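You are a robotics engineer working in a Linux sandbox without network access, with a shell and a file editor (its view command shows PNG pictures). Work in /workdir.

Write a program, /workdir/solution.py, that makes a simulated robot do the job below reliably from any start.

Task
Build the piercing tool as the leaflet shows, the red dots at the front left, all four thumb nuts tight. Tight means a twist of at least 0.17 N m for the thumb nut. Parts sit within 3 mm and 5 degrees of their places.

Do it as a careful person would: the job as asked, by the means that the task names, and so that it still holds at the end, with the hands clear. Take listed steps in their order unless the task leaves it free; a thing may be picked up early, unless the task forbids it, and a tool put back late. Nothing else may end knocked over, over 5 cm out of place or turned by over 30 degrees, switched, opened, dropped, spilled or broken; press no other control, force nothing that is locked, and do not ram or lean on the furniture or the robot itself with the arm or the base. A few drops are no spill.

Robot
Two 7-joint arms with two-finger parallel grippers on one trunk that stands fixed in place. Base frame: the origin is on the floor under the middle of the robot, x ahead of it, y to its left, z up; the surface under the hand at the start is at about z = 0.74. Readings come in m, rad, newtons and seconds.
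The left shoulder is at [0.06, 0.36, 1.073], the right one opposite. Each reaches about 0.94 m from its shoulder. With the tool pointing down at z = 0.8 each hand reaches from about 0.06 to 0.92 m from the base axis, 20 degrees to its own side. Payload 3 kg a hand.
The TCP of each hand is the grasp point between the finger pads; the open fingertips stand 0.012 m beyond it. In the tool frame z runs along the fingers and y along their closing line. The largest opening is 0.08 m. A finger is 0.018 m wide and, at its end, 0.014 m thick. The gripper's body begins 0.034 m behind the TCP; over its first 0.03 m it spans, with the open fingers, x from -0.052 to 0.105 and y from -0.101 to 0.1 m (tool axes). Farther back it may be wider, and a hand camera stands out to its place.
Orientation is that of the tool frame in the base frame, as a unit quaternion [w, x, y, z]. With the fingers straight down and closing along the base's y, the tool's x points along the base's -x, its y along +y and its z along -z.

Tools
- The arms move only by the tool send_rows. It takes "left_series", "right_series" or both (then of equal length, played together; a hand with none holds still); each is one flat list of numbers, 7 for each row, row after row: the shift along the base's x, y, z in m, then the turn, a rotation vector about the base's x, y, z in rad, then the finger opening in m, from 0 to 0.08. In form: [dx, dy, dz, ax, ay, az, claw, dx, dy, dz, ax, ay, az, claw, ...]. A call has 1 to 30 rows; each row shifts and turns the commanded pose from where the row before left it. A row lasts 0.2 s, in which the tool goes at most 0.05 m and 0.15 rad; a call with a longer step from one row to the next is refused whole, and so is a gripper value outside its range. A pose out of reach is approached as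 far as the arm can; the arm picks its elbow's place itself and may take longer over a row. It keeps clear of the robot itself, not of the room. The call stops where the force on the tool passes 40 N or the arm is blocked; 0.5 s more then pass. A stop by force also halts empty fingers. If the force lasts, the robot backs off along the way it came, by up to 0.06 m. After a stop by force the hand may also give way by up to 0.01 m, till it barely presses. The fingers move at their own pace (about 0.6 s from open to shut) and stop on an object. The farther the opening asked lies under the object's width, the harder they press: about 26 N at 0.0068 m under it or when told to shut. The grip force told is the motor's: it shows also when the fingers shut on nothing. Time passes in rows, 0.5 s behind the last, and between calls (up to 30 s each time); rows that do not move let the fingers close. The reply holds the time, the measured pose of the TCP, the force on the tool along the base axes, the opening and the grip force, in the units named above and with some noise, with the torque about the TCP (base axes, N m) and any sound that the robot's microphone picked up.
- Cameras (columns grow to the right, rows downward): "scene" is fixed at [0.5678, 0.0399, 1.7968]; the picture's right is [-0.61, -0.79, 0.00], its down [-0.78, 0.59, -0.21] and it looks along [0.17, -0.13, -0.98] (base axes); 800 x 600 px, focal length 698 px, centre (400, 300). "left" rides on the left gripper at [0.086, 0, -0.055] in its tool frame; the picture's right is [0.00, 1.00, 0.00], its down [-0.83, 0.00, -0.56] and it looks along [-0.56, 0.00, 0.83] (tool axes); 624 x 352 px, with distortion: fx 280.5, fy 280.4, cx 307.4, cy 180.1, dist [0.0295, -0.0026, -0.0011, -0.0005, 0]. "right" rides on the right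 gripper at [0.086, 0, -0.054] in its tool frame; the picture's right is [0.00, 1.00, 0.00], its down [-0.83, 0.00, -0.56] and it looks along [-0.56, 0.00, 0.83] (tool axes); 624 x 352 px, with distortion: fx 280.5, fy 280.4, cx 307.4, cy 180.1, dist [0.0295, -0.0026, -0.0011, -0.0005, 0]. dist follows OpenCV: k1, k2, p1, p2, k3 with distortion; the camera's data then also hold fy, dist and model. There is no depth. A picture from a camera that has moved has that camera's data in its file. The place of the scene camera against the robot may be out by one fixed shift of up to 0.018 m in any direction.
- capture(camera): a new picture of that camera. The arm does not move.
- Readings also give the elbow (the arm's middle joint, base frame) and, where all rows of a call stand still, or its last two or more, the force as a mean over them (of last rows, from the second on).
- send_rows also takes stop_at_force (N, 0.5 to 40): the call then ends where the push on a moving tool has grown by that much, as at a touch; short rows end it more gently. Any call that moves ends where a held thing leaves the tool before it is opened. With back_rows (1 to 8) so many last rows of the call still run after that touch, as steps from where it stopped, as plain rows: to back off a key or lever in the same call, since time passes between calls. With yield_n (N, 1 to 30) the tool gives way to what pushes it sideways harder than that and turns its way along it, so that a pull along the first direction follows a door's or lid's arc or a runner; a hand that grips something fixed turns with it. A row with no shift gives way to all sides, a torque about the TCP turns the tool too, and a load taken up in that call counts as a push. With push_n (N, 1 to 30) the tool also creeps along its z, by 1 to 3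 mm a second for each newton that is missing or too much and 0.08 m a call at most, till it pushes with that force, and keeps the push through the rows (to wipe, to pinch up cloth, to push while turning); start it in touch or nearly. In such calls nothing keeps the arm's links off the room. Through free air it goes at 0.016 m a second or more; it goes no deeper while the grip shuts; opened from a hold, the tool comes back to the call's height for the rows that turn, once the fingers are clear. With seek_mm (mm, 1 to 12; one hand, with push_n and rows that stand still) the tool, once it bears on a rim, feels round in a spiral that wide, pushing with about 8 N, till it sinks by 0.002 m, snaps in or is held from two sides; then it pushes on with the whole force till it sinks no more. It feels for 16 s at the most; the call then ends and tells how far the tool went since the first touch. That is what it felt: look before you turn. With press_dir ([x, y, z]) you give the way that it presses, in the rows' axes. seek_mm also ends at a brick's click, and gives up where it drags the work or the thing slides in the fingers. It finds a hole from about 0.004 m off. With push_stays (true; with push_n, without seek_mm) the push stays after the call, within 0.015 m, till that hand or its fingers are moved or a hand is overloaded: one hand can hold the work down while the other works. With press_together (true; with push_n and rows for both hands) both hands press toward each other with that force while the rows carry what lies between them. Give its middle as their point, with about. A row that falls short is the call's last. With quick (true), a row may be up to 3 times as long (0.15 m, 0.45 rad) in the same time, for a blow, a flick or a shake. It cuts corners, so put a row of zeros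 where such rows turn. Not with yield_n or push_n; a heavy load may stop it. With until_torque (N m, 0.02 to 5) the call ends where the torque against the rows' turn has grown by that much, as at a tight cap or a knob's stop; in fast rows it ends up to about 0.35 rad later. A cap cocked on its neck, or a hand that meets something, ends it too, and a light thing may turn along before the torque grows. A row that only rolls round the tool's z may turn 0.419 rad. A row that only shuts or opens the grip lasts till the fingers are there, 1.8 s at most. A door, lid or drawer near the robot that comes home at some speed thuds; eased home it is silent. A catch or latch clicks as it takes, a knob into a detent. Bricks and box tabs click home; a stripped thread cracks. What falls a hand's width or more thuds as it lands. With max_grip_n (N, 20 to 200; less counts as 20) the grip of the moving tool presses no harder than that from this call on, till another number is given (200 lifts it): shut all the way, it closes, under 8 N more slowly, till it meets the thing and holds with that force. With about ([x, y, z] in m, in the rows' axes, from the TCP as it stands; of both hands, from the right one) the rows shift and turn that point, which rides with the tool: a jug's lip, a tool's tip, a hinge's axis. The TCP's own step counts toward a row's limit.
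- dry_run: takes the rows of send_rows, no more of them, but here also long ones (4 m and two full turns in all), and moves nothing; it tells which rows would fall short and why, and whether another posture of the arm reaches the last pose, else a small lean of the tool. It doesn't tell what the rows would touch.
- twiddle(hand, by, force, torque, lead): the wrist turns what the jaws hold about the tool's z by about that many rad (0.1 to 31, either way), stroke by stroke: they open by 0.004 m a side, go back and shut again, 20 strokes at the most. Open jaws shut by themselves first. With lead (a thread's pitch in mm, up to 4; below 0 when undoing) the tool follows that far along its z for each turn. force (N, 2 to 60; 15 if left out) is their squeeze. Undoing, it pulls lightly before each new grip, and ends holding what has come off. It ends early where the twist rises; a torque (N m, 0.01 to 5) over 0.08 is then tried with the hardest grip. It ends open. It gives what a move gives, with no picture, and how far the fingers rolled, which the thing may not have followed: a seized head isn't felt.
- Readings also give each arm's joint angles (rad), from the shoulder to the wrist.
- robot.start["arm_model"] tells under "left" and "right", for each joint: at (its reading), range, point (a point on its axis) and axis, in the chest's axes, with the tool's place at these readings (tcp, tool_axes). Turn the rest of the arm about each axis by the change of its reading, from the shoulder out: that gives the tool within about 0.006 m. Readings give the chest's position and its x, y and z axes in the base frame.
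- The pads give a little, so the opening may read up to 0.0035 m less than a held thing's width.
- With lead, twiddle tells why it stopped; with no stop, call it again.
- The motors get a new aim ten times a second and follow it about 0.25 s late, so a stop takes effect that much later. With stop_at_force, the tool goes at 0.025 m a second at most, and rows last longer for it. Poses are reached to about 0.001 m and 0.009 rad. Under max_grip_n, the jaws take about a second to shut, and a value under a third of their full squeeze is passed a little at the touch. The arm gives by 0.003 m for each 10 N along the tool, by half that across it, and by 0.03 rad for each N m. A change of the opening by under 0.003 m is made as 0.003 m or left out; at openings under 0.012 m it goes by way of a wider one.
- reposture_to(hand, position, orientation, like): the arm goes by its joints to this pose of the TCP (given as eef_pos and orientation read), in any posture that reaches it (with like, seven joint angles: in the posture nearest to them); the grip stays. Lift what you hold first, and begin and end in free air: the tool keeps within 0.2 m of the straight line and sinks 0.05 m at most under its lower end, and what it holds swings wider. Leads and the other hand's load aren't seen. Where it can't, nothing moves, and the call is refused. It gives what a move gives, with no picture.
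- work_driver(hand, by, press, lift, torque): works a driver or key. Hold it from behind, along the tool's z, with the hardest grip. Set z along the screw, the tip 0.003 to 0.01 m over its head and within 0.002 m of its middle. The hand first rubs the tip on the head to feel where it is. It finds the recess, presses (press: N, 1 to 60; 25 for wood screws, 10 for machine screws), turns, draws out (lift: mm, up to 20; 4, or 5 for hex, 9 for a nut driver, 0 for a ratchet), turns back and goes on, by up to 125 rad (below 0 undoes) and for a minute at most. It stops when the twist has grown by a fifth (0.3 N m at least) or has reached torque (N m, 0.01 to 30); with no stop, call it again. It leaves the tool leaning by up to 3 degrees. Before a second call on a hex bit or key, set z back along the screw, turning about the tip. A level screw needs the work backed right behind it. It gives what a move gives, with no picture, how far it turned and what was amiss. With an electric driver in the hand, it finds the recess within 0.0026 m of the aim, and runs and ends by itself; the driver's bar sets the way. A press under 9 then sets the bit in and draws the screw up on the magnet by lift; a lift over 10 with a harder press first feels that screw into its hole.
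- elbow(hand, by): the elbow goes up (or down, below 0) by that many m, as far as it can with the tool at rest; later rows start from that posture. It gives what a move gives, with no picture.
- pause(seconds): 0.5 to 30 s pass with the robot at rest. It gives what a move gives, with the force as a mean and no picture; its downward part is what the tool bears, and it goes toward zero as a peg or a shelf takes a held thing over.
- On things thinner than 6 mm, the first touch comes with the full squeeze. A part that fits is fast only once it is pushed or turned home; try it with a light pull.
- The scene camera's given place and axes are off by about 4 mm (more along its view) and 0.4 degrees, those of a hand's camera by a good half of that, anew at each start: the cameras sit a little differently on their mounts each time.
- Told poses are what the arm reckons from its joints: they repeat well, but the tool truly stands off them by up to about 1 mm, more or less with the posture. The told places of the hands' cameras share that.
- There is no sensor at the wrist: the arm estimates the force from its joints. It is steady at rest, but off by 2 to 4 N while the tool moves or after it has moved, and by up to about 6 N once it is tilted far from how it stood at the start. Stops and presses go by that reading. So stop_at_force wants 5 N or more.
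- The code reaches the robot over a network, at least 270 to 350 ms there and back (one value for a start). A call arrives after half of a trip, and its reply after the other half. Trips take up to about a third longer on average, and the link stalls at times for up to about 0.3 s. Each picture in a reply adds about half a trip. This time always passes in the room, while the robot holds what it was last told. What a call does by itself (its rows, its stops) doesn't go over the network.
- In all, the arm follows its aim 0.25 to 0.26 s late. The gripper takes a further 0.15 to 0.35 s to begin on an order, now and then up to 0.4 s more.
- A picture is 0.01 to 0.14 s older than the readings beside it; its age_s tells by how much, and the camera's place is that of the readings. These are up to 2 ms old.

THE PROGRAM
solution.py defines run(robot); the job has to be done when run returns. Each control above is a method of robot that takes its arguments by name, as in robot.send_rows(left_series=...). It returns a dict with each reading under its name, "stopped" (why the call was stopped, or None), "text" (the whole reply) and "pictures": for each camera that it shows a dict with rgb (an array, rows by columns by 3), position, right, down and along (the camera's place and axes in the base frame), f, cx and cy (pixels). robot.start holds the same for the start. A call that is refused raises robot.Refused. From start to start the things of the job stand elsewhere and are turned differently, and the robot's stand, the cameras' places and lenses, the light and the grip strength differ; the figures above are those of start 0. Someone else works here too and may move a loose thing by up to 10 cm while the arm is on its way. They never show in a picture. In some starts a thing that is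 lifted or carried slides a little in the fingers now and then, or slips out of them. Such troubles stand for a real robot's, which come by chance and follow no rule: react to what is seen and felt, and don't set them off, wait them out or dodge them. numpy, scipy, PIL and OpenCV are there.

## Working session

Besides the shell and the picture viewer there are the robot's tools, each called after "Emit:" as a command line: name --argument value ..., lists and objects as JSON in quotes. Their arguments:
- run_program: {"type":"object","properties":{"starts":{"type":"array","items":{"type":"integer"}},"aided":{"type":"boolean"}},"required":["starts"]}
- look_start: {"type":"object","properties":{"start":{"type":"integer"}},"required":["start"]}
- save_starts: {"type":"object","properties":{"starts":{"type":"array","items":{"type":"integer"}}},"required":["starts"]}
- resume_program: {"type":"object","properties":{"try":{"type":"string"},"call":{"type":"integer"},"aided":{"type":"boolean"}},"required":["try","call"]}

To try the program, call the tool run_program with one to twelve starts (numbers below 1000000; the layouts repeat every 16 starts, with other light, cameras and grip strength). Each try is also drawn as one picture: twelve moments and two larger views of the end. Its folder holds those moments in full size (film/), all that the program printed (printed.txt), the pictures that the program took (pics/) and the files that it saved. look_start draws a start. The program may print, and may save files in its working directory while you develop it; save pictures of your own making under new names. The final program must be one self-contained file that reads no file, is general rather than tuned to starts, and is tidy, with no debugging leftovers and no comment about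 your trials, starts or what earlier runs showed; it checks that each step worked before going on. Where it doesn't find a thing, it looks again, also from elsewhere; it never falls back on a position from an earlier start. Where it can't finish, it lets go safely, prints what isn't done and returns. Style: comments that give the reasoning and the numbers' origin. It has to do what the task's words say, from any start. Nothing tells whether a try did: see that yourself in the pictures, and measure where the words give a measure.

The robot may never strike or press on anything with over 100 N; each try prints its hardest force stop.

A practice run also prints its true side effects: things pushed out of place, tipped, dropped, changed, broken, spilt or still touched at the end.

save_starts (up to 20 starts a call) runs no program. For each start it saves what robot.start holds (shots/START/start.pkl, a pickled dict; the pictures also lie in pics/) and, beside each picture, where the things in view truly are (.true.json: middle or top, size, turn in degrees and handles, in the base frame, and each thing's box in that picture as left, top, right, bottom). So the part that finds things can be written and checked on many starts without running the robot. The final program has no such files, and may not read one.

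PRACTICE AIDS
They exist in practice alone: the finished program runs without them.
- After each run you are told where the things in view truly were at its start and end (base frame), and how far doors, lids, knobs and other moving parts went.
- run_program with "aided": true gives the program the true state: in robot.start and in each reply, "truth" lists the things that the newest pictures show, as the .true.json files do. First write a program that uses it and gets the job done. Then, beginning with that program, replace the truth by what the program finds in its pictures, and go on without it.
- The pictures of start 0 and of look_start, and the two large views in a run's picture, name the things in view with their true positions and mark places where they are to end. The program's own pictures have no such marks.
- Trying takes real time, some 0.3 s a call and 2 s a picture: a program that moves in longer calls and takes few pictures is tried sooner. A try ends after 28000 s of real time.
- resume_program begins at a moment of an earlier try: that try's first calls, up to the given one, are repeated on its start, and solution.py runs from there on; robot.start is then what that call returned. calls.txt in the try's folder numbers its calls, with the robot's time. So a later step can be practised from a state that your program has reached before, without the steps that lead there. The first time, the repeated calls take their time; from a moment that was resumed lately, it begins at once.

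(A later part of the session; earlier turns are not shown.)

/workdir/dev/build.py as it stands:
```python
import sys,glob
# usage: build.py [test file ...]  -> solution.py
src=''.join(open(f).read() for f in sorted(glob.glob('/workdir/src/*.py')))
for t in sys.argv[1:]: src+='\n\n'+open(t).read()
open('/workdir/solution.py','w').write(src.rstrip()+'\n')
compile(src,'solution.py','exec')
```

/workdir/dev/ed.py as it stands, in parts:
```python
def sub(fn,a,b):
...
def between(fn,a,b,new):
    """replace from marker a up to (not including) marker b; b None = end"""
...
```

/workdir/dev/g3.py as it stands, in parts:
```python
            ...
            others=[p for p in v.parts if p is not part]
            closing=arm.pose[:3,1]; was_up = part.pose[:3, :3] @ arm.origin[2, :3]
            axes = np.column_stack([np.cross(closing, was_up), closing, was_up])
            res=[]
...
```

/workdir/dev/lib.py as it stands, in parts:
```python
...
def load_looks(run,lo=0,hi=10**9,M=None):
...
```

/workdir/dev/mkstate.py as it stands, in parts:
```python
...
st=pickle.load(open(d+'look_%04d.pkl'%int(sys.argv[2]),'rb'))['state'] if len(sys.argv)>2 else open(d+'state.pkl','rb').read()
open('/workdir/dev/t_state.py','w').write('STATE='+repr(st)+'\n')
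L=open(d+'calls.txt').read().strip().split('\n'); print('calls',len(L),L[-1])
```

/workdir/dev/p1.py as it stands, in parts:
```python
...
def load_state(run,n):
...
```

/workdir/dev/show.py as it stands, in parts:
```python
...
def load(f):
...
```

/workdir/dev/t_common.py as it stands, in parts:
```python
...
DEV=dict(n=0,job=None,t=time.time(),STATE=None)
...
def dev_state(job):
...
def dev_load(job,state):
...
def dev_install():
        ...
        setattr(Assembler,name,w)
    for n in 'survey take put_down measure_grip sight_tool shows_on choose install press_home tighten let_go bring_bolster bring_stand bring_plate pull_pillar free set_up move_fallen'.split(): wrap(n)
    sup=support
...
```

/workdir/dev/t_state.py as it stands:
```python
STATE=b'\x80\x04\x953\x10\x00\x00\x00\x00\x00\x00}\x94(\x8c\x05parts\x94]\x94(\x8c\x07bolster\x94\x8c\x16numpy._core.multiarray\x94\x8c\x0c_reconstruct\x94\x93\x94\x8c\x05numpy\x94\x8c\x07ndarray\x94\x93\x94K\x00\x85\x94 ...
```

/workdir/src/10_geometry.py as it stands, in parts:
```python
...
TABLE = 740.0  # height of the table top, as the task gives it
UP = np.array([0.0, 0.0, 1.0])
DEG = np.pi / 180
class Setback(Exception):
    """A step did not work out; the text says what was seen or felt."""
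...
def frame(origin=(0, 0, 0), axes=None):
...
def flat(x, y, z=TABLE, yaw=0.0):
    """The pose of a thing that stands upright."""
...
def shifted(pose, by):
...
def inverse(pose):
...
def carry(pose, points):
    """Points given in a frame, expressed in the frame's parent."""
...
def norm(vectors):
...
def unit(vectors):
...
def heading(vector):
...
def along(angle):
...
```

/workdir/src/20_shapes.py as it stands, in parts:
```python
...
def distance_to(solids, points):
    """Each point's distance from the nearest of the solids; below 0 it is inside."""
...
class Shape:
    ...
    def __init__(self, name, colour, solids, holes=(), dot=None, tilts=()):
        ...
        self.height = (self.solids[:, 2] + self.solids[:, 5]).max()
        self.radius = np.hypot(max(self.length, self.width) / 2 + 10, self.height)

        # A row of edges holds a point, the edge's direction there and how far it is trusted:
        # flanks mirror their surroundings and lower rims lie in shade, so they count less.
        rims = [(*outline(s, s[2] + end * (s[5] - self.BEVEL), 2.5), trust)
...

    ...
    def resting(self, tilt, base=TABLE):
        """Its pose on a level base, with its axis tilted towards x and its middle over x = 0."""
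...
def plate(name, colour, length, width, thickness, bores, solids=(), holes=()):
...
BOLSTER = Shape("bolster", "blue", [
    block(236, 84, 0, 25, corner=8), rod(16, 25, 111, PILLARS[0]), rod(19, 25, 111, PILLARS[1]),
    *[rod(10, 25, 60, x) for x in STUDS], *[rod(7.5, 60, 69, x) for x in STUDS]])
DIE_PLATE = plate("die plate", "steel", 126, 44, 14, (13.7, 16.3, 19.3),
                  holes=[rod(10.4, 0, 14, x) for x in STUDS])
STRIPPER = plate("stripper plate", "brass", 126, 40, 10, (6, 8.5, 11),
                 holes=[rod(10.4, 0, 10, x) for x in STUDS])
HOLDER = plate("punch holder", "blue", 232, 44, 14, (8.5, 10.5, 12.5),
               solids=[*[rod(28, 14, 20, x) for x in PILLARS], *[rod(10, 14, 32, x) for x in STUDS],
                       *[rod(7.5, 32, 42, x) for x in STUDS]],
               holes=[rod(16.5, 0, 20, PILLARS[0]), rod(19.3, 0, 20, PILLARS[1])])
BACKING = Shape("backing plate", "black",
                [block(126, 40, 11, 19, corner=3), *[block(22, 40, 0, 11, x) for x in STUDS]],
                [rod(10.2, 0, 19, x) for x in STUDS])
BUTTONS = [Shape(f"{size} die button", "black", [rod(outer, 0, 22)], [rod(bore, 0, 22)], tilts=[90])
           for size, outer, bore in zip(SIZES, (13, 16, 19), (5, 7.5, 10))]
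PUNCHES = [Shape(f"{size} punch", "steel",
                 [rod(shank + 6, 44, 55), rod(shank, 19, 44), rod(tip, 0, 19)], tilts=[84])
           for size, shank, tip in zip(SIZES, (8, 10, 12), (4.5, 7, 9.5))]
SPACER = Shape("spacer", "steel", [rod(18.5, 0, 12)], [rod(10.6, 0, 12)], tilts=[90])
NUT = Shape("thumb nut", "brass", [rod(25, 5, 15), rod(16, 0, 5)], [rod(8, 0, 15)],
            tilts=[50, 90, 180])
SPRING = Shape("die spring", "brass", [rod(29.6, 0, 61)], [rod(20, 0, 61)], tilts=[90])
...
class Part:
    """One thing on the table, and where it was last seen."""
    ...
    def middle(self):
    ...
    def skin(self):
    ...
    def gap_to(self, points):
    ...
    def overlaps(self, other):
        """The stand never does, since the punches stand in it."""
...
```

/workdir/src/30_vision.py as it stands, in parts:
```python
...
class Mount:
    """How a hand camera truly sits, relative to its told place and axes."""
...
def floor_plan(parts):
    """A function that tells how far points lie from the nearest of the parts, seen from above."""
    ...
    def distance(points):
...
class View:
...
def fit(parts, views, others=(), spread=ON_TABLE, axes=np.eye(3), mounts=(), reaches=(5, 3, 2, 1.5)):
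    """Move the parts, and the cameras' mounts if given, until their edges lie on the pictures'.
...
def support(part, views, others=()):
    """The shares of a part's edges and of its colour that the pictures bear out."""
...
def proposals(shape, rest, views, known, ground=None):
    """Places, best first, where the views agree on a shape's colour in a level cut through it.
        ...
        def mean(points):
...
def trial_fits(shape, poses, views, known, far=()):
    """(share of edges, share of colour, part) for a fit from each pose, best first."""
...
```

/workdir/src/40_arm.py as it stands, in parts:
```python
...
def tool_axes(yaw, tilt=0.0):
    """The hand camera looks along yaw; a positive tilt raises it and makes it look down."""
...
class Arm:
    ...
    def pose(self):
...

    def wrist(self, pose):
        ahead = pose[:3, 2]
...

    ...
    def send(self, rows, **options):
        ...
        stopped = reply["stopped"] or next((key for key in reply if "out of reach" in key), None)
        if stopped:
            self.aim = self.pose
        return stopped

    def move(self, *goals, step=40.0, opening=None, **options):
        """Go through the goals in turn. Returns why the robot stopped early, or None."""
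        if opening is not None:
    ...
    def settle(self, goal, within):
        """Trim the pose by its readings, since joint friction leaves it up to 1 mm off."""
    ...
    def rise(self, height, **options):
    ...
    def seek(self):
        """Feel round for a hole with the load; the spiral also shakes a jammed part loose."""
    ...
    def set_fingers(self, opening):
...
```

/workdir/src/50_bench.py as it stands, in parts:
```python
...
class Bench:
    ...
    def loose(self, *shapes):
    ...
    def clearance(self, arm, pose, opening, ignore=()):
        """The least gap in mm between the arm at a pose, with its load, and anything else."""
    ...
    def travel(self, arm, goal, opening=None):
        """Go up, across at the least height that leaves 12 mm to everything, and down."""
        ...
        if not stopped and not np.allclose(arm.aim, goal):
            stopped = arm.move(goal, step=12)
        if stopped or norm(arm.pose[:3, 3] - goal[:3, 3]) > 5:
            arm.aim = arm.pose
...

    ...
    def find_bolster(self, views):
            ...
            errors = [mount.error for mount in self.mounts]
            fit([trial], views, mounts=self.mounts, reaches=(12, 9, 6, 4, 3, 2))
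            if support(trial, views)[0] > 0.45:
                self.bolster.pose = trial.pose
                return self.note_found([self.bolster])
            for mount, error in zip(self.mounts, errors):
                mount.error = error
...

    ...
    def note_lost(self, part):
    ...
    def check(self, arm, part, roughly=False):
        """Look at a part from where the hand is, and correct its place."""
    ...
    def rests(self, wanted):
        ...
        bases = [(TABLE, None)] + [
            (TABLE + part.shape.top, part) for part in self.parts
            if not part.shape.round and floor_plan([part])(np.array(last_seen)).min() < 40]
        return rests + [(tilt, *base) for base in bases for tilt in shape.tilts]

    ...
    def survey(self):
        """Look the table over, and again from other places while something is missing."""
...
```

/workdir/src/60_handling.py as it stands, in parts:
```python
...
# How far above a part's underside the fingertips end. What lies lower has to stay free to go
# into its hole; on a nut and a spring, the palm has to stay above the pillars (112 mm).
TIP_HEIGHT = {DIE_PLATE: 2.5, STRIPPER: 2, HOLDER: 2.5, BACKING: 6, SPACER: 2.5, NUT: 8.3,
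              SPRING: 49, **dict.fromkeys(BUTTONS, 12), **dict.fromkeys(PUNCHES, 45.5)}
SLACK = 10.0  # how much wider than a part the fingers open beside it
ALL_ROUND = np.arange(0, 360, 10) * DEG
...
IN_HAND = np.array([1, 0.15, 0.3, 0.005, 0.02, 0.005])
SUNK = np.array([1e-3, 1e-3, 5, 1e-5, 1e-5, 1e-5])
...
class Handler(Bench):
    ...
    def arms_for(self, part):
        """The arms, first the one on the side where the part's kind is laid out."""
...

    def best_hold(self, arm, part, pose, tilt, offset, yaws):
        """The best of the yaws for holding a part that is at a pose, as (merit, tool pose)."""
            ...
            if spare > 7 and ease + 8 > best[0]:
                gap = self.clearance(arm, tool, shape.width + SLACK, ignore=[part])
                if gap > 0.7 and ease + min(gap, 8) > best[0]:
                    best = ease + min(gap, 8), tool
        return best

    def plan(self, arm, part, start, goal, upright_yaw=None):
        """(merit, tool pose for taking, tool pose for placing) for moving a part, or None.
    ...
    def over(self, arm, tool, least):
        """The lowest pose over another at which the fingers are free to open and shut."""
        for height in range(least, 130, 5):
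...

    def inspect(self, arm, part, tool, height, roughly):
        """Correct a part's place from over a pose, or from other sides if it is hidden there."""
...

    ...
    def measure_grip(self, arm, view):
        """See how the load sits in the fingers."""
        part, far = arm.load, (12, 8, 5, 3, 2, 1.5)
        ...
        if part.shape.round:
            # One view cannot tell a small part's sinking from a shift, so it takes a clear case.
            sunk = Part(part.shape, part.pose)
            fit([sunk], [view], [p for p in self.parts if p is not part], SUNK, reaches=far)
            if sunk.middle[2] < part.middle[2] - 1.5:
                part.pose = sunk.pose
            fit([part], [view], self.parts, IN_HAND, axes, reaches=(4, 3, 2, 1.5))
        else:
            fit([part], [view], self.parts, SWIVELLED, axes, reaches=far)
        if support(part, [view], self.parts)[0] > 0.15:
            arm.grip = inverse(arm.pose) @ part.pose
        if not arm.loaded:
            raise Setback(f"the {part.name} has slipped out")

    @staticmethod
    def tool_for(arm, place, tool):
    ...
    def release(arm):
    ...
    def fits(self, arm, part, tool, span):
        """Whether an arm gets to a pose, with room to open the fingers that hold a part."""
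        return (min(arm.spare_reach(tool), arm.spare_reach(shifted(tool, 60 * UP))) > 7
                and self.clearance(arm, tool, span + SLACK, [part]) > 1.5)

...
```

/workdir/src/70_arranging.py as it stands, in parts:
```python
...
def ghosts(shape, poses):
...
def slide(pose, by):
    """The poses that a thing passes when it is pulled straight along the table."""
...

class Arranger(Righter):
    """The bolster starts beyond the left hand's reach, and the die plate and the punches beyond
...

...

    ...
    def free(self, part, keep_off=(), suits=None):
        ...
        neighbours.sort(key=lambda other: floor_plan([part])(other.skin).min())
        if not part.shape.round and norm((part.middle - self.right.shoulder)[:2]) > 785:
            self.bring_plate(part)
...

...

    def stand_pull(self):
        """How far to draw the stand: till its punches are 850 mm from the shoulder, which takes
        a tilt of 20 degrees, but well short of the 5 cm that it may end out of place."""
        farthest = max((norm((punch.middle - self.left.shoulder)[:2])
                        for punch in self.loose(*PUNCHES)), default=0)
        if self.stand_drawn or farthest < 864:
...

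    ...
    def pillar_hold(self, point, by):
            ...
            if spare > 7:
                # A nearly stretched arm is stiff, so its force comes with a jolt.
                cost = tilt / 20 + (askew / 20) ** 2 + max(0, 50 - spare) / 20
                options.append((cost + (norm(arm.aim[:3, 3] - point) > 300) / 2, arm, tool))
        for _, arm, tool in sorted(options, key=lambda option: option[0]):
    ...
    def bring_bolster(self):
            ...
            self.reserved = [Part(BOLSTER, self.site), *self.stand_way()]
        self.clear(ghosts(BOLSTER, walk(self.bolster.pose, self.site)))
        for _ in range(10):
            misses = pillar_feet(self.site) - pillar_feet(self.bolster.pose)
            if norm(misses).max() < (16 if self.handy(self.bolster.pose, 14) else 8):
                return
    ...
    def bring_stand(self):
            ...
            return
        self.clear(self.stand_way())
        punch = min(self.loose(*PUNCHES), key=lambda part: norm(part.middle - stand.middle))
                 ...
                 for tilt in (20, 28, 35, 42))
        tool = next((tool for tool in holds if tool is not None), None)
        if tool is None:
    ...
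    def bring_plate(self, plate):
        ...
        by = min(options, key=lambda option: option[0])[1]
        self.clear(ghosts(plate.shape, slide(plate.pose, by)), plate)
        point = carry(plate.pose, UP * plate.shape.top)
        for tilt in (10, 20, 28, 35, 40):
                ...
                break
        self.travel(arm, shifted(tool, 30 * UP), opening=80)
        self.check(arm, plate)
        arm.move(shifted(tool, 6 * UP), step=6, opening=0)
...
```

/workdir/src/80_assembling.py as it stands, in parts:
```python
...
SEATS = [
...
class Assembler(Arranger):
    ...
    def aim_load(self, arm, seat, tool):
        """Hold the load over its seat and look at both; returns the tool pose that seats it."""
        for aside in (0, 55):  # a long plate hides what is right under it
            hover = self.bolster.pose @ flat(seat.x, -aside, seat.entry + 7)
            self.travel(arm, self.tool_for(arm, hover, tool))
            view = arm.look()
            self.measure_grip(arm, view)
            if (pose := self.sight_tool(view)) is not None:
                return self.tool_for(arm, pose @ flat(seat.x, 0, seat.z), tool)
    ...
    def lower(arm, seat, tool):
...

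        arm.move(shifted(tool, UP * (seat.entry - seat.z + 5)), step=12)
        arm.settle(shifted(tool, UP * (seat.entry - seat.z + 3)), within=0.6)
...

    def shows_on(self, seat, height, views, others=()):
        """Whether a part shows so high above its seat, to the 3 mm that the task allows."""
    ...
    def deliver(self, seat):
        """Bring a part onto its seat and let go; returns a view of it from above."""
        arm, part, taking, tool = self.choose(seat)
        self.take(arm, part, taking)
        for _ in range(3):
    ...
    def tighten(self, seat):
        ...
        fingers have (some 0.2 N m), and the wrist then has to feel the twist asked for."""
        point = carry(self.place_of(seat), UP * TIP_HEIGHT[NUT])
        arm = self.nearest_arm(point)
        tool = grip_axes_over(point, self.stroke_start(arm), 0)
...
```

```bash
cd /workdir && cut -c1-150 runs/044_start79/printed.txt | grep -v "^in place"; ls runs/044_start79 | grep state | tr '\n' ' '; cat > /tmp/a.py <<'E'
__name__='x'
exec(open('/workdir/dev/p1.py').read())
fs=sorted(glob.glob('/workdir/runs/044_start79/state_*.pkl'))
for f in fs:
    n=int(f[-8:-4])
    if n<560 or n>900: continue
    job,k=load_state('044_start79',n)
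    print(n,k,[(carry(inverse(job.bolster.pose),p.middle).round(),round(p.tilt/DEG)) for p in job.loose(NUT)],[p.name for p in job.missing])
E
python3 /tmp/a.py
```

```text
STOP 179 stopped in row 4 (right hand): the force on the tool passed its limit at 40 N (the readings are from after the
STOP 189 stopped in row 4 (right hand): the force on the tool passed its limit at 40 N (the readings are from after the
STOP 199 stopped in row 5 (right hand): the force on the tool passed its limit at 40 N (the readings are from after the
setback: the right arm did not get to its goal (stopped in row 4 (right hand): the held thing left the tool; the commanded pose is now the measured on
setback: the thumb nut has slipped out
setback: the right die spring does not go onto its seat
setback: the right die spring does not go onto its seat
setback: the right die spring does not go onto its seat
setback: the right die spring does not go onto its seat
setback: the right die spring does not go onto its seat
setback: the left arm did not get to its goal (stopped in row 3 (left hand): the held thing left the tool; the commanded pose is now the measured one)
setback: the right die spring does not go onto its seat
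setback: the right die spring does not go onto its seat
eight attempts have failed; not done: right die spring, punch holder, small punch, medium punch, large punch, backing plate, upper left thumb nut, upp
state_0048.pkl state_0204.pkl state_0252.pkl state_0273.pkl state_0290.pkl state_0310.pkl state_0327.pkl state_0346.pkl state_0363.pkl state_0382.pkl state_0400.pkl state_0466.pkl state_0484.pkl state_0505.pkl state_0534.pkl state_0615.pkl state_0637.pkl state_0666.pkl state_0684.pkl state_0794.pkl state_0901.pkl state_1012.pkl state_1120.pkl state_1230.pkl state_1292.pkl state_1402.pkl 615 8 [(array([ 87., -99.,   8.]), 0), (array([166., -84.,   7.]), 0), (array([ 81., -16.,  33.]), 180)] []
637 9 [(array([166., -85.,   8.]), 0), (array([ 81., -16.,  32.]), 180)] []
666 9 [(array([166., -85.,   8.]), 0), (array([ 81., -16.,  32.]), 180)] []
684 10 [(array([166., -83.,   8.]), 0), (array([ 80., -15.,  32.]), 180)] []
794 10 [(array([166., -84.,   8.]), 0), (array([ 80., -17.,  32.]), 180)] []
```

```bash
cd /workdir && cat dev/r1.py; cat > /tmp/a.py <<'E'
exec(open('/workdir/dev/lib.py').read())
M={'left':Mount(),'right':Mount()}
views=load_looks('044_start77',0,48,M)[:19]
print(len(views))
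print([ (t['centre'],t['yaw']) for t in views[0].d['truth'] if t['name']=='bolster'])
rest=BOLSTER.resting(0)
for place in itertools.islice(proposals(BOLSTER, rest, views, []), 3):
    for m in M.values(): m.error=np.zeros(6)
    t=Part(BOLSTER,place@rest); print('prop',t.pose[:3,3],heading(t.pose[:3,0])/DEG)
    fit([t], views, mounts=list(M.values()), reaches=(12, 9, 6, 4, 3, 2)); print('  ',t.pose[:3,3],heading(t.pose[:3,0])/DEG,support(t,views),M['left'].error[:3],M['right'].error[:3])
E
python3 /tmp/a.py
```

```text
# first-survey regression: r1.py RUN...
__name__='x'
exec(open('/workdir/dev/p1.py').read())
for run in sys.argv[1:]:
    job=Assembler(FakeRobot()); first=min(int(f[-8:-4]) for f in glob.glob(f'/workdir/runs/{run}/state_*.pkl'))
    V=load_looks(run,0,first,dict(left=job.left.mount,right=job.right.mount))[:19]
    T={}
    for v in V:
        for t in v.d['truth'] or []: T[(t['name'],tuple(t['centre']))]=t
    t0=time.time(); job.take_stock(V); out=[]
    for p in job.parts:
        tr=[(norm(1000*np.array(k[1])[:2]-p.middle[:2]),v) for k,v in T.items() if k[0]==p.name]
        d,t=min(tr,key=lambda e:e[0]) if tr else (np.nan,None)
        s=support(p,V,job.parts); e=f'{p.name.replace("die ","")[:9]} {s[0]:.2f}/{s[1]:.2f}'+(f' d{d:.1f}' if d<30 else '')
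        if p.shape.dot:
            dot=carry(p.pose,[p.shape.dot]); votes=[v.has_colour("red",dot)[0] for v in V if v.shows(dot)[0]]
            e+=f' dot{sum(votes)}/{len(votes)}'
        if not p.shape.round and t: e+=' y%.0f'%(wrapped(heading(p.pose[:3,0])-t['yaw']*DEG)/DEG)
        out.append(e)
    print(run,round(time.time()-t0),'s MISSING',[p.name for p in job.missing],'; '.join(out),flush=True)
19
[([0.819, -0.12, 0.796], -98.0)]
prop [ 813. -140.  740.] -96.0
   [ 816.05 -137.04  740.  ] -97.87780512216973 (np.float64(0.44309435951502363), np.float64(0.8241017964071856)) [-1.67  0.96  1.27] [-4.38  2.25 -0.96]
prop [825. -71. 740.] -99.0
   [823.94 -79.2  740.  ] -97.90710788468608 (np.float64(0.41968636012673394), np.float64(0.7489051094890511)) [-0.88 -0.82 -1.04] [-3.75  0.94  0.31]
prop [ 669. -473.  740.] -177.0
   [ 670.87 -471.69  740.  ] -179.01115669597135 (np.float64(0.16867001457962097), np.float64(0.4583333333333333)) [0. 0. 0.] [ 2.74 -4.72  3.65]
```

```bash
cd /workdir && cp -r src /tmp/src_044 && cat > /tmp/e.py <<'E'
exec(open('/workdir/dev/ed.py').read())
sub(A,'''        if stopped:
            self.aim = self.pose
        return stopped
''','''        if stopped:
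            self.aim = self.pose
            if "left the tool" in stopped:
                raise Setback("what was held has slipped out")
        return stopped
''')
sub(B,'''            fit([trial], views, mounts=self.mounts, reaches=(12, 9, 6, 4, 3, 2))
            if support(trial, views)[0] > 0.45:''','''            fit([trial], views, mounts=self.mounts, reaches=(12, 9, 6, 4, 3, 2))
            slid = [trial.pose @ flat(x, 0, 0) for x in range(-32, 33, 8)]
            trial = trial_fits(trial.shape, slid, views, [])[0][2]
            fit([trial], views, mounts=self.mounts)
            if support(trial, views)[0] > 0.5:''')
sub(B,'''            stopped = arm.move(goal, step=12)
''','''            stopped = arm.move(goal, step=12, stop_at_force=15)
''')
sub(H,'''# into its hole; on a nut and a spring, the palm has to stay above the pillars (112 mm).
TIP_HEIGHT = {DIE_PLATE: 2.5, STRIPPER: 2, HOLDER: 2.5, BACKING: 6, SPACER: 2.5, NUT: 8.3,
              SPRING: 49, **dict.fromkeys(BUTTONS, 12), **dict.fromkeys(PUNCHES, 45.5)}''',
'''# into its hole; on a spring, the palm has to stay above the pillars (112 mm).
TIP_HEIGHT = {DIE_PLATE: 2.5, STRIPPER: 2, HOLDER: 2.5, BACKING: 6, SPACER: 2.5, NUT: 3,
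              SPRING: 46, **dict.fromkeys(BUTTONS, 11), **dict.fromkeys(PUNCHES, 45.5)}''')
sub(H,'''                gap = self.clearance(arm, tool, shape.width + SLACK, ignore=[part])
                if gap > 0.7 and ease + min(gap, 8) > best[0]:
                    best = ease + min(gap, 8), tool
        return best
''','''                gap = self.room_down_to(arm, tool, part, shape.width, max(0.7, best[0] - ease))
                if gap:
                    best = ease + min(gap, 8), tool
        return best
''')
sub(H,'''    def best_hold(self,''','''    def room_down_to(self, arm, tool, part, span, least):
        """The narrowest gap on a hand's way down to a part, or 0 if that is not over the least."""
        gaps = []
        for height in range(0, 120, 15):  # the finished tool is 134 mm high
            gaps.append(self.clearance(arm, shifted(tool, UP * height), span + SLACK, [part]))
            if gaps[-1] <= least:
                return 0
        return min(gaps)

    def best_hold(self,''')
between(H,'''        """The lowest pose over another at which''','''    def inspect(''','''        """The lowest pose over another down to which the fingers are free to open and shut."""
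        for height in range(130, least, -5):
            lower = shifted(tool, UP * (height - 5))
            if any(self.clearance(arm, lower, opening) < 5 for opening in (80, 55, 30)):
                return shifted(tool, UP * height)
        return shifted(tool, UP * least)

''')
sub(H,'''                and self.clearance(arm, tool, span + SLACK, [part]) > 1.5)''','''                and self.room_down_to(arm, tool, part, span, 1.5) > 0)''')
between(G,'''        if not part.shape.round and norm((part.middle - self.right''','''    def stand_pull(''','''        if self.set_aside(part, keep_off, suits):
            return
        if not part.shape.round and self.right.distance(part) > 785:
            self.bring_plate(part)
        elif not any(self.set_aside(other, [*keep_off, Part(other.shape, other.pose)])
                     for other in neighbours[:3]):
            raise Setback(f"no hand can get at the {part.name}")

    def clear(self, area, parts):
        for _ in self.parts:
            blocking = self.in_the_way(area, parts)
            if not blocking:
                return
            self.free(max(blocking, key=lambda part: part.shape.height), area)
        raise Setback("the way cannot be cleared")

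''')
sub(A,'''    def wrist(self, pose):''','''    def distance(self, part):
        return norm((part.middle - self.shoulder)[:2])

    def wrist(self, pose):''')
sub(G,'''        farthest = max((norm((punch.middle - self.left.shoulder)[:2])
                        for punch in self.loose(*PUNCHES)), default=0)''','''        farthest = max(map(self.left.distance, self.loose(*PUNCHES)), default=0)''')
sub(G,'''        self.clear(ghosts(BOLSTER, walk(self.bolster.pose, self.site)))''','''        self.clear(ghosts(BOLSTER, walk(self.bolster.pose, self.site)), self.movable())''')
sub(G,'''(16 if self.handy(self.bolster.pose, 14) else 8)''','''(21 if self.handy(self.bolster.pose, 14) else 8)''')
sub(G,'''                # A nearly stretched arm is stiff, so its force comes with a jolt.
                cost = tilt / 20 + (askew / 20) ** 2 + max(0, 50 - spare) / 20
''','''                # A nearly stretched arm is stiff, so its force comes with a jolt, and one that
                # pushes outward also bears down on the pillar.
                outward = max(0, unit(by) @ along(heading(point - arm.shoulder)))
                cost = tilt / 20 + (askew / 20) ** 2 + max(0, 50 - spare) / 20 + 4 * outward ** 2
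''')
between(G,'''        self.clear(self.stand_way())''','''        tool = next((tool''','''        self.clear(self.stand_way(), self.movable())
        punch = min(self.loose(*PUNCHES), key=lambda part: norm(part.middle - stand.middle))
        # At the very end of the reach, only the pads' front corners take the punch.
        holds = (self.best_hold(arm, punch, shifted(punch.pose, short * (unit(by) - UP)),
                                tilt * DEG, 0, ALL_ROUND)[1]
                 for tilt, short in ((20, 0), (28, 0), (35, 0), (42, 0), (42, 4), (42, 8)))
''')
sub(G,'''        self.clear(ghosts(plate.shape, slide(plate.pose, by)), plate)''','''        self.clear(ghosts(plate.shape, slide(plate.pose, by)),
                   [part for part in self.movable() if arm.distance(part) < arm.distance(plate)])''')
sub(M,'''        for aside in (0, 55):  # a long plate hides what is right under it
            hover = self.bolster.pose @ flat(seat.x, -aside, seat.entry + 7)''','''        for aside in (55, 75) if seat.shape is HOLDER else (0, 55):  # it hides all under it
            hover = self.bolster.pose @ flat(seat.x, -aside, seat.entry + 9)''')
between(M,'''        arm.move(shifted(tool, UP * (seat.entry - seat.z + 5)), step=12)''','''    def shows_on(''','''        slack = 2 + PITCH * (seat.shape is NUT)  # a thread catches higher or lower, by its turn
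        arm.move(shifted(tool, UP * (seat.entry - seat.z + 7)), step=12)
        arm.settle(shifted(tool, UP * (seat.entry - seat.z + 3)), within=0.6)
        for _ in range(2):
            arm.move(shifted(tool, UP * (seat.rest - 3)), step=2, stop_at_force=6)
            if height() < 1.2:
                break
            arm.seek()
            tool = shifted(tool, (arm.pose[:3, 3] - tool[:3, 3]) * (1, 1, 0))
            if height() < slack:
                break
        return height() < slack and arm.loaded

''')
sub(M,'''        point = carry(self.place_of(seat), UP * TIP_HEIGHT[NUT])
''','''        point = carry(self.place_of(seat), UP * 8.3)  # the palm stays 3 mm above the pillars
''')
between(H,'''            # One view cannot tell a small part's sinking''','''            fit([part], [view], self.parts, IN_HAND''','''            # One view cannot tell a small part's sinking from a shift, so it takes a clear case.
            others = [other for other in self.parts if other is not part]
            sunk, deep = (Part(part.shape, shifted(part.pose, UP * by)) for by in (0, -5))
            for trial in (sunk, deep):
                fit([trial], [view], others, SUNK, reaches=far if trial is sunk else far[2:])
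            seen = [np.dot(support(trial, [view], others), (1, 0.5)) for trial in (sunk, deep)]
            if seen[1] > seen[0] + 0.25:
                sunk = deep
            if sunk.middle[2] < part.middle[2] - 1.5:
                part.pose = sunk.pose
''')
E
python3 /tmp/e.py && python3 dev/build.py dev/t_common.py && grep -n "travel(" src/*.py | wc -l && python3 dev/r1.py 044_start77 044_start73 | cut -c1-400
```

```text
10
044_start77 42 s MISSING [] bolster 0.82/0.87 d0.7 y0; punch hol 0.77/0.81 d0.5 dot7/7 y0; punch sta 0.85/0.97; stripper  0.93/0.91 d0.5 dot8/9 y0; plate 0.87/0.98 d0.7 dot6/6 y-0; backing p 0.72/0.90 d0.3 y-0; spring 0.80/0.96 d0.9; spring 0.80/0.89 d0.6; thumb nut 0.83/0.75; thumb nut 0.85/0.91 d0.5; thumb nut 0.81/0.86; thumb nut 0.75/0.82; large but 0.71/0.88 d0.7; small but 0.73/0.68 d1.0; me
044_start73 42 s MISSING [] bolster 0.82/0.87 d1.2 y0; punch hol 0.82/0.82 d0.4 dot6/6 y0; punch sta 0.86/0.99; stripper  0.96/0.98 d0.8 dot8/8 y-0; plate 0.91/0.97 d0.9 dot6/6 y0; backing p 0.74/0.91 d0.5 y0; spring 0.86/0.85 d0.6; spring 0.89/0.98 d1.2; thumb nut 0.81/0.72; thumb nut 0.86/0.94; thumb nut 0.78/0.84 d0.7; thumb nut 0.82/0.88; small but 0.77/0.89 d0.7; medium bu 0.74/0.92 d1.0; lar
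```

```bash
cd /workdir && cat > dev/gr1.py <<'E'
__name__='x'
exec(open('/workdir/dev/p1.py').read())
class Stop(Exception): pass
Arm.can_work_at=lambda *a: True
rng=np.random.default_rng(int(sys.argv[1]))
states={}
for f in sorted(glob.glob('/workdir/runs/044_start74/state_*.pkl')):
    job,k=load_state('044_start74',int(f[-8:-4])); states[k]=int(f[-8:-4])
for k in map(int,sys.argv[2].split(',')):
    seat=SEATS[k]; res=[]
    for trial in range(int(sys.argv[3])):
        job,_=load_state('044_start74',states[k]); part=job.loose(seat.shape)[0]; b=job.bolster
        while True:
            tilt=rng.choice(part.shape.tilts); xy=rng.uniform((-140,-65),(140,65))
            col=np.array([(*xy,z) for z in np.arange(0.5,130)]); d=distance_to(b.shape.solids,col)
            base=col[d<0][:,2].max()+0.5 if (d<0).any() else 0
            if base not in (0,25,39,61,100,119): continue
            part.pose=b.pose@flat(*xy,0,rng.uniform(0,7))@part.shape.resting(tilt,base)
            if b.gap_to(part.skin)>-0.1 and part.gap_to(b.skin)>-0.1 and not any(o.overlaps(part) for o in job.parts if o is not part and o is not b) and (base or b.gap_to(part.skin)<12): break
        def take(arm,p,tool): raise Stop('take' if p is part else 'other')
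        def drag(*a): raise Stop('drag')
        job.take=take; job.drag=drag; t0=time.time()
        try: r=job.set_aside(part,[b]) or (hasattr(job,'rake') and job.rake(part))
        except Stop as s: r=str(s)
        print(k,seat.name,xy.round(),base,round(tilt/DEG),r,round(time.time()-t0,1),flush=True)
E
(python3 dev/gr1.py 1 2,5,8 14 > /tmp/o1.txt &  python3 dev/gr1.py 2 10,13,17 14 > /tmp/o2.txt; wait); cat /tmp/o1.txt /tmp/o2.txt
```

```text
2 medium die button [126. -46.] 0 0 take 0.4
2 medium die button [ 14. -61.] 0 0 take 0.1
2 medium die button [-83. -31.] 25.0 0 take 0.5
2 medium die button [132.   2.] 0 90 False 0.2
2 medium die button [35. 36.] 25.0 0 take 0.2
2 medium die button [51. 37.] 25.0 90 take 0.2
2 medium die button [ 85. -40.] 25.0 90 take 0.2
2 medium die button [-63. -64.] 0 90 take 0.1
2 medium die button [ 94. -28.] 25.0 0 take 0.7
2 medium die button [39. 40.] 25.0 90 False 0.3
2 medium die button [ 25. -62.] 0 0 take 0.1
2 medium die button [92. 50.] 0 0 False 3.5
2 medium die button [-71.  35.] 25.0 90 take 0.2
2 medium die button [-29. -64.] 0 90 take 0.1
5 right spacer [-22. -51.] 0 0 False 6.0
5 right spacer [ 12. -39.] 25.0 0 take 0.6
5 right spacer [-72. -32.] 25.0 0 take 0.7
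5 right spacer [-83. -28.] 25.0 0 False 4.6
5 right spacer [ -3. -37.] 25.0 90 False 0.3
5 right spacer [ 2. 37.] 25.0 0 take 0.2
5 right spacer [137.  34.] 0 90 False 0.2
5 right spacer [ 40. -15.] 39.0 0 False 4.9
5 right spacer [-135.   -1.] 0 90 False 0.3
5 right spacer [86. 17.] 25.0 0 False 4.0
5 right spacer [ 73. -62.] 0 90 take 0.2
5 right spacer [130.   5.] 0 90 False 0.2
5 right spacer [ 8. 15.] 39.0 0 False 4.0
5 right spacer [127. -45.] 0 0 take 0.4
8 lower right thumb nut [-14.  59.] 0 90 False 0.2
8 lower right thumb nut [83. 22.] 25.0 90 False 0.2
8 lower right thumb nut [-134.  -50.] 0 50 False 0.1
8 lower right thumb nut [-114.   13.] 25.0 180 take 0.2
8 lower right thumb nut [-59. -52.] 0 90 False 0.2
8 lower right thumb nut [42. 14.] 61.0 50 False 0.1
8 lower right thumb nut [-134.  -54.] 0 50 False 0.2
8 lower right thumb nut [-134.   42.] 0 50 False 0.1
8 lower right thumb nut [-114.   17.] 25.0 180 take 0.2
8 lower right thumb nut [-133.  -56.] 0 180 take 0.2
8 lower right thumb nut [16. -0.] 61.0 50 take 0.1
8 lower right thumb nut [21. 61.] 0 90 take 0.2
8 lower right thumb nut [-139.  -17.] 0 90 False 0.2
8 lower right thumb nut [ 39. -59.] 0 180 take 0.3
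10 right die spring [108.  23.] 25.0 90 take 0.3
10 right die spring [-112.  -60.] 0 0 take 0.1
10 right die spring [-26. -39.] 25.0 0 take 0.1
10 right die spring [ 80. -63.] 0 0 take 0.1
10 right die spring [-137.   43.] 0 90 False 0.3
10 right die spring [-138.  -46.] 0 90 take 0.2
10 right die spring [115.  60.] 0 0 take 0.2
10 right die spring [-125.   62.] 0 0 take 0.1
10 right die spring [-15.  40.] 25.0 0 take 0.1
10 right die spring [13. 38.] 25.0 0 take 0.2
10 right die spring [-139.   53.] 0 0 take 0.1
10 right die spring [-107.   61.] 0 0 take 0.1
10 right die spring [92. 60.] 0 0 take 0.2
10 right die spring [81. 30.] 25.0 0 take 0.1
13 medium punch [ 60. -34.] 25.0 84 False 0.2
13 medium punch [ -9. -19.] 100.0 0 take 0.1
13 medium punch [-89.  39.] 25.0 0 take 0.3
13 medium punch [ 65. -31.] 25.0 0 False 4.5
13 medium punch [-19.  13.] 100.0 0 take 0.1
13 medium punch [-127.   16.] 0 0 take 0.4
13 medium punch [-72.   3.] 100.0 0 take 0.1
13 medium punch [-54.  42.] 25.0 0 take 0.1
13 medium punch [-124.  -27.] 0 0 take 0.4
13 medium punch [ 67. -42.] 25.0 0 take 0.1
13 medium punch [-124.   33.] 0 0 take 0.3
13 medium punch [-126.    3.] 0 0 False 4.9
13 medium punch [-17. -36.] 25.0 84 take 0.1
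13 medium punch [125. -51.] 0 0 take 0.2
17 upper right thumb nut [-103.   41.] 25.0 180 take 1.1
17 upper right thumb nut [-77.  39.] 25.0 0 take 0.6
17 upper right thumb nut [ 78. -58.] 0 90 False 0.3
17 upper right thumb nut [-88.  37.] 25.0 90 False 0.3
17 upper right thumb nut [-78.  40.] 25.0 180 False 0.4
17 upper right thumb nut [137.  31.] 0 90 False 0.2
17 upper right thumb nut [-137.  -40.] 0 50 False 0.2
17 upper right thumb nut [ 18. -39.] 25.0 0 take 0.5
17 upper right thumb nut [-133.   23.] 0 0 False 5.5
17 upper right thumb nut [-92.  33.] 25.0 180 False 0.5
17 upper right thumb nut [91. 32.] 25.0 180 False 0.4
17 upper right thumb nut [ 40. -62.] 0 180 take 0.1
17 upper right thumb nut [-91.  39.] 25.0 50 False 0.1
17 upper right thumb nut [-62.  40.] 25.0 0 False 5.9
```

```bash
cd /workdir && python3 - <<'E'
import pickle,glob
for n in (641,645):
    d=pickle.load(open('/workdir/runs/044_start77/look_%04d.pkl'%n,'rb'))
    print(n,d['tool'][:3,3])
    for t in d['truth']:
        if t['name'] in('punch holder','bolster','die spring'): print('  ',t)
E
sed -n 645,647p runs/044_start77/calls.txt | cut -c1-300
```

```text
641 [706.8 -27.9 873.1]
   {'name': 'bolster', 'centre': [0.706, -0.028, 0.796], 'size': [0.236, 0.084, 0.112], 'yaw': -90.0, 'tilt': 0, 'foot_top_z': [0.74, 0.852]}
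   {'name': 'die spring', 'centre': [0.707, 0.071, 0.795], 'size': [0.03, 0.03, 0.061], 'yaw': -77.0, 'tilt': 0, 'foot_top_z': [0.765, 0.826]}
   {'name': 'die spring', 'centre': [0.707, -0.126, 0.795], 'size': [0.03, 0.03, 0.061], 'yaw': 103.0, 'tilt': 0, 'foot_top_z': [0.765, 0.826]}
   {'name': 'punch holder', 'centre': [0.707, -0.028, 0.874], 'size': [0.232, 0.044, 0.042], 'yaw': -90.0, 'tilt': 0, 'foot_top_z': [0.853, 0.896]}
645 [651.6 -28.9 878.6]
   {'name': 'bolster', 'centre': [0.706, -0.028, 0.796], 'size': [0.236, 0.084, 0.112], 'yaw': -90.0, 'tilt': 0, 'foot_top_z': [0.74, 0.852]}
   {'name': 'die spring', 'centre': [0.707, 0.071, 0.795], 'size': [0.03, 0.03, 0.061], 'yaw': -77.0, 'tilt': 0, 'foot_top_z': [0.765, 0.826]}
   {'name': 'die spring', 'centre': [0.707, -0.126, 0.795], 'size': [0.03, 0.03, 0.061], 'yaw': 103.0, 'tilt': 0, 'foot_top_z': [0.765, 0.826]}
   {'name': 'punch holder', 'centre': [0.652, -0.029, 0.88], 'size': [0.232, 0.044, 0.042], 'yaw': -90.0, 'tilt': 1, 'foot_top_z': [0.858, 0.902]}
645 1311.4 s capture
646 1313.3 s send_rows
647 1314.3 s send_rows
```

```bash
cd /workdir && cat > /tmp/e.py <<'E'
exec(open('/workdir/dev/ed.py').read())
sub(S,'''        self.radius = np.hypot(max(self.length, self.width) / 2 + 10, self.height)
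''','''        self.radius = np.hypot(max(self.length, self.width) / 2 + 10, self.height)
        self.decks = {z + half_height for _, _, z, half_length, _, half_height, _ in solids
                      if half_length > 20}  # the heights at which other things can lie on it
''')
sub(B,'''            (TABLE + part.shape.top, part) for part in self.parts
            if not part.shape.round and floor_plan([part])(np.array(last_seen)).min() < 40]''','''            (TABLE + deck, part) for part in self.parts for deck in part.shape.decks
            if floor_plan([part])(np.array(last_seen)).min() < 40]''')
sub(H,'''        """See how the load sits in the fingers."""''','''        """See how the load sits in the fingers; returns how far it has slid down."""''')
sub(H,'''        was_up = part.pose[:3, :3] @ arm.origin[2, :3]
''','''        was_up, expected = part.pose[:3, :3] @ arm.origin[2, :3], part.pose
''')
sub(H,'''            raise Setback(f"the {part.name} has slipped out")
''','''            raise Setback(f"the {part.name} has slipped out")
        return (expected - arm.pose @ arm.grip)[2, 3]
''')
sub(M,'''            self.measure_grip(arm, view)
            if (pose''','''            if self.measure_grip(arm, view) > 3.5 and aside:
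                raise Setback(f"the {seat.name} has slid too far to be carried over the tool")
            if (pose''')
between(G,'''        if not part.shape.round and self.right.distance(part) > 785:''','''    def clear(self, area''','''        if not part.shape.round and self.right.distance(part) > 785:
            self.bring_plate(part)
        elif not (any(self.set_aside(other, [*keep_off, Part(other.shape, other.pose)])
                      for other in neighbours[:3]) or self.rake(part)):
            raise Setback(f"no hand can get at the {part.name}")

''')
between(G,'''        self.travel(arm, shifted(tool, 30 * UP), opening=80)
        self.check(arm, plate)''',None,'''        self.drag(arm, plate, tool, by)

    def rake(self, part):
        """Draw a part out of a corner where the fingers cannot get round it; False if none can."""
        others = [other for other in self.parts if other is not part
                  and norm(other.middle - part.middle) < other.shape.radius + part.shape.radius + 60]

        def room(by):
            return min([25, *(other.gap_to(part.skin[part.skin[:, 2] > low] + by) for other in others)])
        return False

    def drag(self, arm, part, tool, by):
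        """Press the shut fingertips on a part, which they touch at a pose, and draw it along."""
        before = part.middle
        self.inspect(arm, part, tool, 30, roughly=part.tumbled)
        tool = shifted(tool, part.middle - before)
        arm.set_fingers(0)
        self.travel(arm, shifted(tool, 6 * UP))
        arm.move(shifted(tool, -5 * UP), step=1, stop_at_force=6)
        # 2 mm beyond the touch make some 4 N, and rubber grips a part better than the table does.
        start = shifted(tool, UP * (arm.pose[2, 3] - tool[2, 3] - 2))
        arm.move(start)
        arm.move(shifted(start, by), step=3)
        arm.rise(20)
        part.pose = shifted(part.pose, by)
        self.inspect(arm, part, shifted(tool, by), 35, roughly=True)


''')
E
python3 /tmp/e.py; grep -n "def rake" -B30 src/70_arranging.py | head -60
```

```text
187-        self.stand_drawn = True
188-        arm.move(shifted(arm.aim, by), step=3)
189-        arm.set_fingers(punch.shape.width + SLACK)
190-        arm.rise(30)
191-        arm.set_fingers(80)
192-        before, stand.pose = stand.pose, shifted(stand.pose, by)
193-        self.check(arm, stand, roughly=True)
194-        for punch in self.loose(*PUNCHES):
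195-            punch.pose = stand.pose @ inverse(before) @ punch.pose
196-
197-    def bring_plate(self, plate):
198-        """Draw a plate that is too far off to be gripped, by pressing the fingertips on it."""
199-        arm, options = self.right, []
200-        out = (plate.middle - arm.shoulder) * (1, 1, 0)
201-        others = [part for part in self.parts if part is not plate]
202-        for bearing in np.arange(-6, 7) * DEG:
203-            by = 772 * along(heading(out) + bearing) - out
204-            blocking = self.in_the_way(ghosts(plate.shape, slide(plate.pose, by)), others)
205-            fixed = sum(part not in self.movable() for part in blocking)
206-            options.append((100 * fixed + len(blocking) + norm(by) / 60, by))
207-        by = min(options, key=lambda option: option[0])[1]
208-        self.clear(ghosts(plate.shape, slide(plate.pose, by)),
209-                   [part for part in self.movable() if arm.distance(part) < arm.distance(plate)])
210-        point = carry(plate.pose, UP * plate.shape.top)
211-        for tilt in (10, 20, 28, 35, 40):
212-            tool = frame(point, tool_axes(heading(out) + np.pi, tilt * DEG)) @ frame((9, 0, -12))
213-            if arm.spare_reach(shifted(tool, -3 * UP)) > 5:
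214-                break
215-        self.drag(arm, plate, tool, by)
216-
217:    def rake(self, part):
```

```bash
cd /workdir && cat > /tmp/e.py <<'E'
exec(open('/workdir/dev/ed.py').read())
between(G,'''    def rake(self, part):''','''    def drag(self''','''    def rake(self, part):
        """Draw a part out of a corner that is too tight for gripping it; False if no hand can."""
        others, skin = [other for other in self.parts if other is not part], part.skin
        flanks = skin[skin[:, 2] > skin[:, 2].min() + 2]
        top, to_others = skin[skin[:, 2] > skin[:, 2].max() - 0.3].mean(0), floor_plan(others)
        pulls = [length * along(angle) for length in (30, 50) for angle in ALL_ROUND[::2]]
        pulls.sort(key=lambda by: norm(by) / 4 - min(to_others(part.middle + by), 35))
        for by in pulls[:16]:
            way = np.linspace(0, by, 6)
            if any(other.gap_to(flanks + step) < -1 for other in others for step in way[1:]):
                continue
            for (tilt, x), y, arm, yaw in itertools.product(
                    ((0, 0), (0, 6), (20, 9), (35, 9)), (0, -9, 9), self.arms_for(part), ALL_ROUND[::3]):
                tool = touching(top, yaw, tilt * DEG, x, y)
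                if all(self.fits(arm, part, shifted(tool, step), span=-SLACK) for step in way):
                    self.drag(arm, part, tool, by)
                    return True
        return False

''')
sub(G,'''            tool = frame(point, tool_axes(heading(out) + np.pi, tilt * DEG)) @ frame((9, 0, -12))
''','''            tool = touching(point, heading(out) + np.pi, tilt * DEG)
''')
sub(G,'''class Arranger(''','''def touching(point, yaw, tilt, x=9, y=0):
    """The tool pose that sets a spot of the shut fingertips, by default their edge, on a point."""
    return frame(point, tool_axes(yaw, tilt)) @ frame((x, y, -12))


class Arranger(''')
sub(M,'''        arm, part, taking, tool = self.choose(seat)
        self.take(''','''        self.clear([self.bolster], [part for part in self.movable()
                                    if self.bolster.gap_to(part.skin) < 2])  # fallen onto it
        arm, part, taking, tool = self.choose(seat)
        self.take(''')
E
python3 /tmp/e.py; (python3 dev/gr1.py 1 2,5,8 14 > /tmp/o1.txt &  python3 dev/gr1.py 2 10,13,17 14 > /tmp/o2.txt; wait); cat /tmp/o1.txt /tmp/o2.txt | grep -v take
```

```text
2 medium die button [132.   2.] 0 90 drag 0.5
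2 medium die button [39. 40.] 25.0 90 drag 0.3
2 medium die button [92. 50.] 0 0 drag 3.7
5 right spacer [-22. -51.] 0 0 drag 6.2
5 right spacer [-83. -28.] 25.0 0 drag 4.7
5 right spacer [ -3. -37.] 25.0 90 drag 0.4
5 right spacer [137.  34.] 0 90 drag 0.4
5 right spacer [ 40. -15.] 39.0 0 drag 5.1
5 right spacer [-135.   -1.] 0 90 drag 0.9
5 right spacer [86. 17.] 25.0 0 False 6.7
5 right spacer [130.   5.] 0 90 drag 0.5
5 right spacer [ 8. 15.] 39.0 0 drag 4.4
8 lower right thumb nut [-14.  59.] 0 90 drag 0.5
8 lower right thumb nut [83. 22.] 25.0 90 drag 1.6
8 lower right thumb nut [-134.  -50.] 0 50 drag 0.2
8 lower right thumb nut [-59. -52.] 0 90 drag 0.3
8 lower right thumb nut [42. 14.] 61.0 50 drag 0.2
8 lower right thumb nut [-134.  -54.] 0 50 drag 0.2
8 lower right thumb nut [-134.   42.] 0 50 drag 0.2
8 lower right thumb nut [-139.  -17.] 0 90 drag 0.5
10 right die spring [-137.   43.] 0 90 drag 0.4
13 medium punch [ 60. -34.] 25.0 84 False 5.4
13 medium punch [ 65. -31.] 25.0 0 drag 4.8
13 medium punch [-126.    3.] 0 0 False 10.3
17 upper right thumb nut [ 78. -58.] 0 90 drag 0.7
17 upper right thumb nut [-88.  37.] 25.0 90 False 6.2
17 upper right thumb nut [-78.  40.] 25.0 180 False 7.1
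17 upper right thumb nut [137.  31.] 0 90 drag 0.5
17 upper right thumb nut [-137.  -40.] 0 50 drag 0.6
17 upper right thumb nut [-133.   23.] 0 0 drag 6.5
17 upper right thumb nut [-92.  33.] 25.0 180 False 5.9
17 upper right thumb nut [91. 32.] 25.0 180 False 4.4
17 upper right thumb nut [-91.  39.] 25.0 50 False 5.5
17 upper right thumb nut [-62.  40.] 25.0 0 False 12.0
```

```bash
cd /workdir && sed -i 's/((0, 0), (0, 6), (20, 9), (35, 9)), (0, -9, 9), self.arms_for(part), ALL_ROUND\[::3\]):/((0, 0), (0, 6), (20, 9), (35, 9), (50, 9)), (0, -9, 9),\n                    self.arms_for(part), ALL_ROUND[::3]):/' src/70_arranging.py && cat dev/t_right.py; ls runs/044_start74 | grep state | tr '\n' ' '; grep -n "^# install" runs/044_start74/trace.txt | head -12
```

```text
def run(robot):
    job=Assembler(robot); dev_load(job,STATES[min(STATES,key=lambda t:abs(t-robot.start['time_s']))]); job.reserved=[]
    def stand_all():
        for _ in range(30):
            lying=[p for p in job.parts if p.tumbled]
            if not lying: return
            p=lying[0]; print('set up',p.name,round(p.tilt/DEG),p.middle.round(),'call',DEV['n'])
            job.free(p); print('  now',round(p.tilt/DEG),p.middle.round())
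    job.survey()
    try: job.attempt(stand_all)
    except Setback as e: print(e)
    try: job.recover()
    except Setback as e: print(e)
    open('state.pkl','wb').write(dev_state(job))
state_0049.pkl state_0182.pkl state_0194.pkl state_0243.pkl state_0264.pkl state_0281.pkl state_0302.pkl state_0319.pkl state_0338.pkl state_0356.pkl state_0373.pkl state_0394.pkl state_0412.pkl state_0432.pkl state_0461.pkl state_0482.pkl state_0511.pkl state_0532.pkl state_0552.pkl state_0598.pkl state_0616.pkl state_0633.pkl state_0654.pkl state_0674.pkl state_0694.pkl state_0721.pkl state_0740.pkl 427:# install ['die plate'] real 479
581:# install ['small die button'] real 557
633:# install ['medium die button'] real 613
685:# install ['large die button'] real 664
736:# install ['left spacer'] real 713
766:# install ['right spacer'] real 733
800:# install ['stripper plate'] real 755
835:# install ['lower left thumb nut'] real 789
901:# install ['lower right thumb nut'] real 949
968:# install ['left die spring'] real 1097
1002:# install ['right die spring'] real 1159
1035:# install ['punch holder'] real 1195
```

```bash
cd /workdir && python3 - <<'E'
st=open('/workdir/runs/044_start74/state_0338.pkl','rb').read()
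open('/workdir/dev/t_state.py','w').write('STATE='+repr(st)+'\n')
E
cat > dev/t_drop.py <<'E'
def run(robot):
    job=Assembler(robot); k=dev_load(job,STATE)
    drops=[(SPACER,-80,-22),(SPACER,10,-46),(NUT,80,-22),(NUT,-20,-54),(NUT,30,38),(NUT,128,0)]
    for shape,x,y in drops:
        part=job.loose(shape)[0]; place=job.bolster.pose@flat(x,y,79)
        for arm in job.arms_for(part):
            if plan:=job.plan(arm,part,part.pose,place): break
        job.take(arm,part,plan[1]); job.travel(arm,plan[2]); part.pose=arm.pose@arm.grip
        job.release(arm); job.note_lost(part)
    print('dropped',DEV['n']); open('state_dropped.pkl','wb').write(dev_state(job))
    job.survey()
    for p in job.loose(SPACER,NUT): print(p.name,carry(inverse(job.bolster.pose),p.middle),round(p.tilt/DEG))
    try:
        for seat in SEATS[k:k+5]:
            job.attempt(job.install, seat)
            if seat.shape is NUT: job.attempt(job.tighten, seat)
            print('in place',seat.name,DEV['n'])
    except Setback as e: print(e)
    job.recover()
E
sed -i "s/pull_pillar free set_up move_fallen/pull_pillar free set_up move_fallen rake drag/" dev/t_common.py
python3 dev/build.py dev/t_common.py dev/t_state.py dev/t_drop.py
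```

```text
(no output)
```

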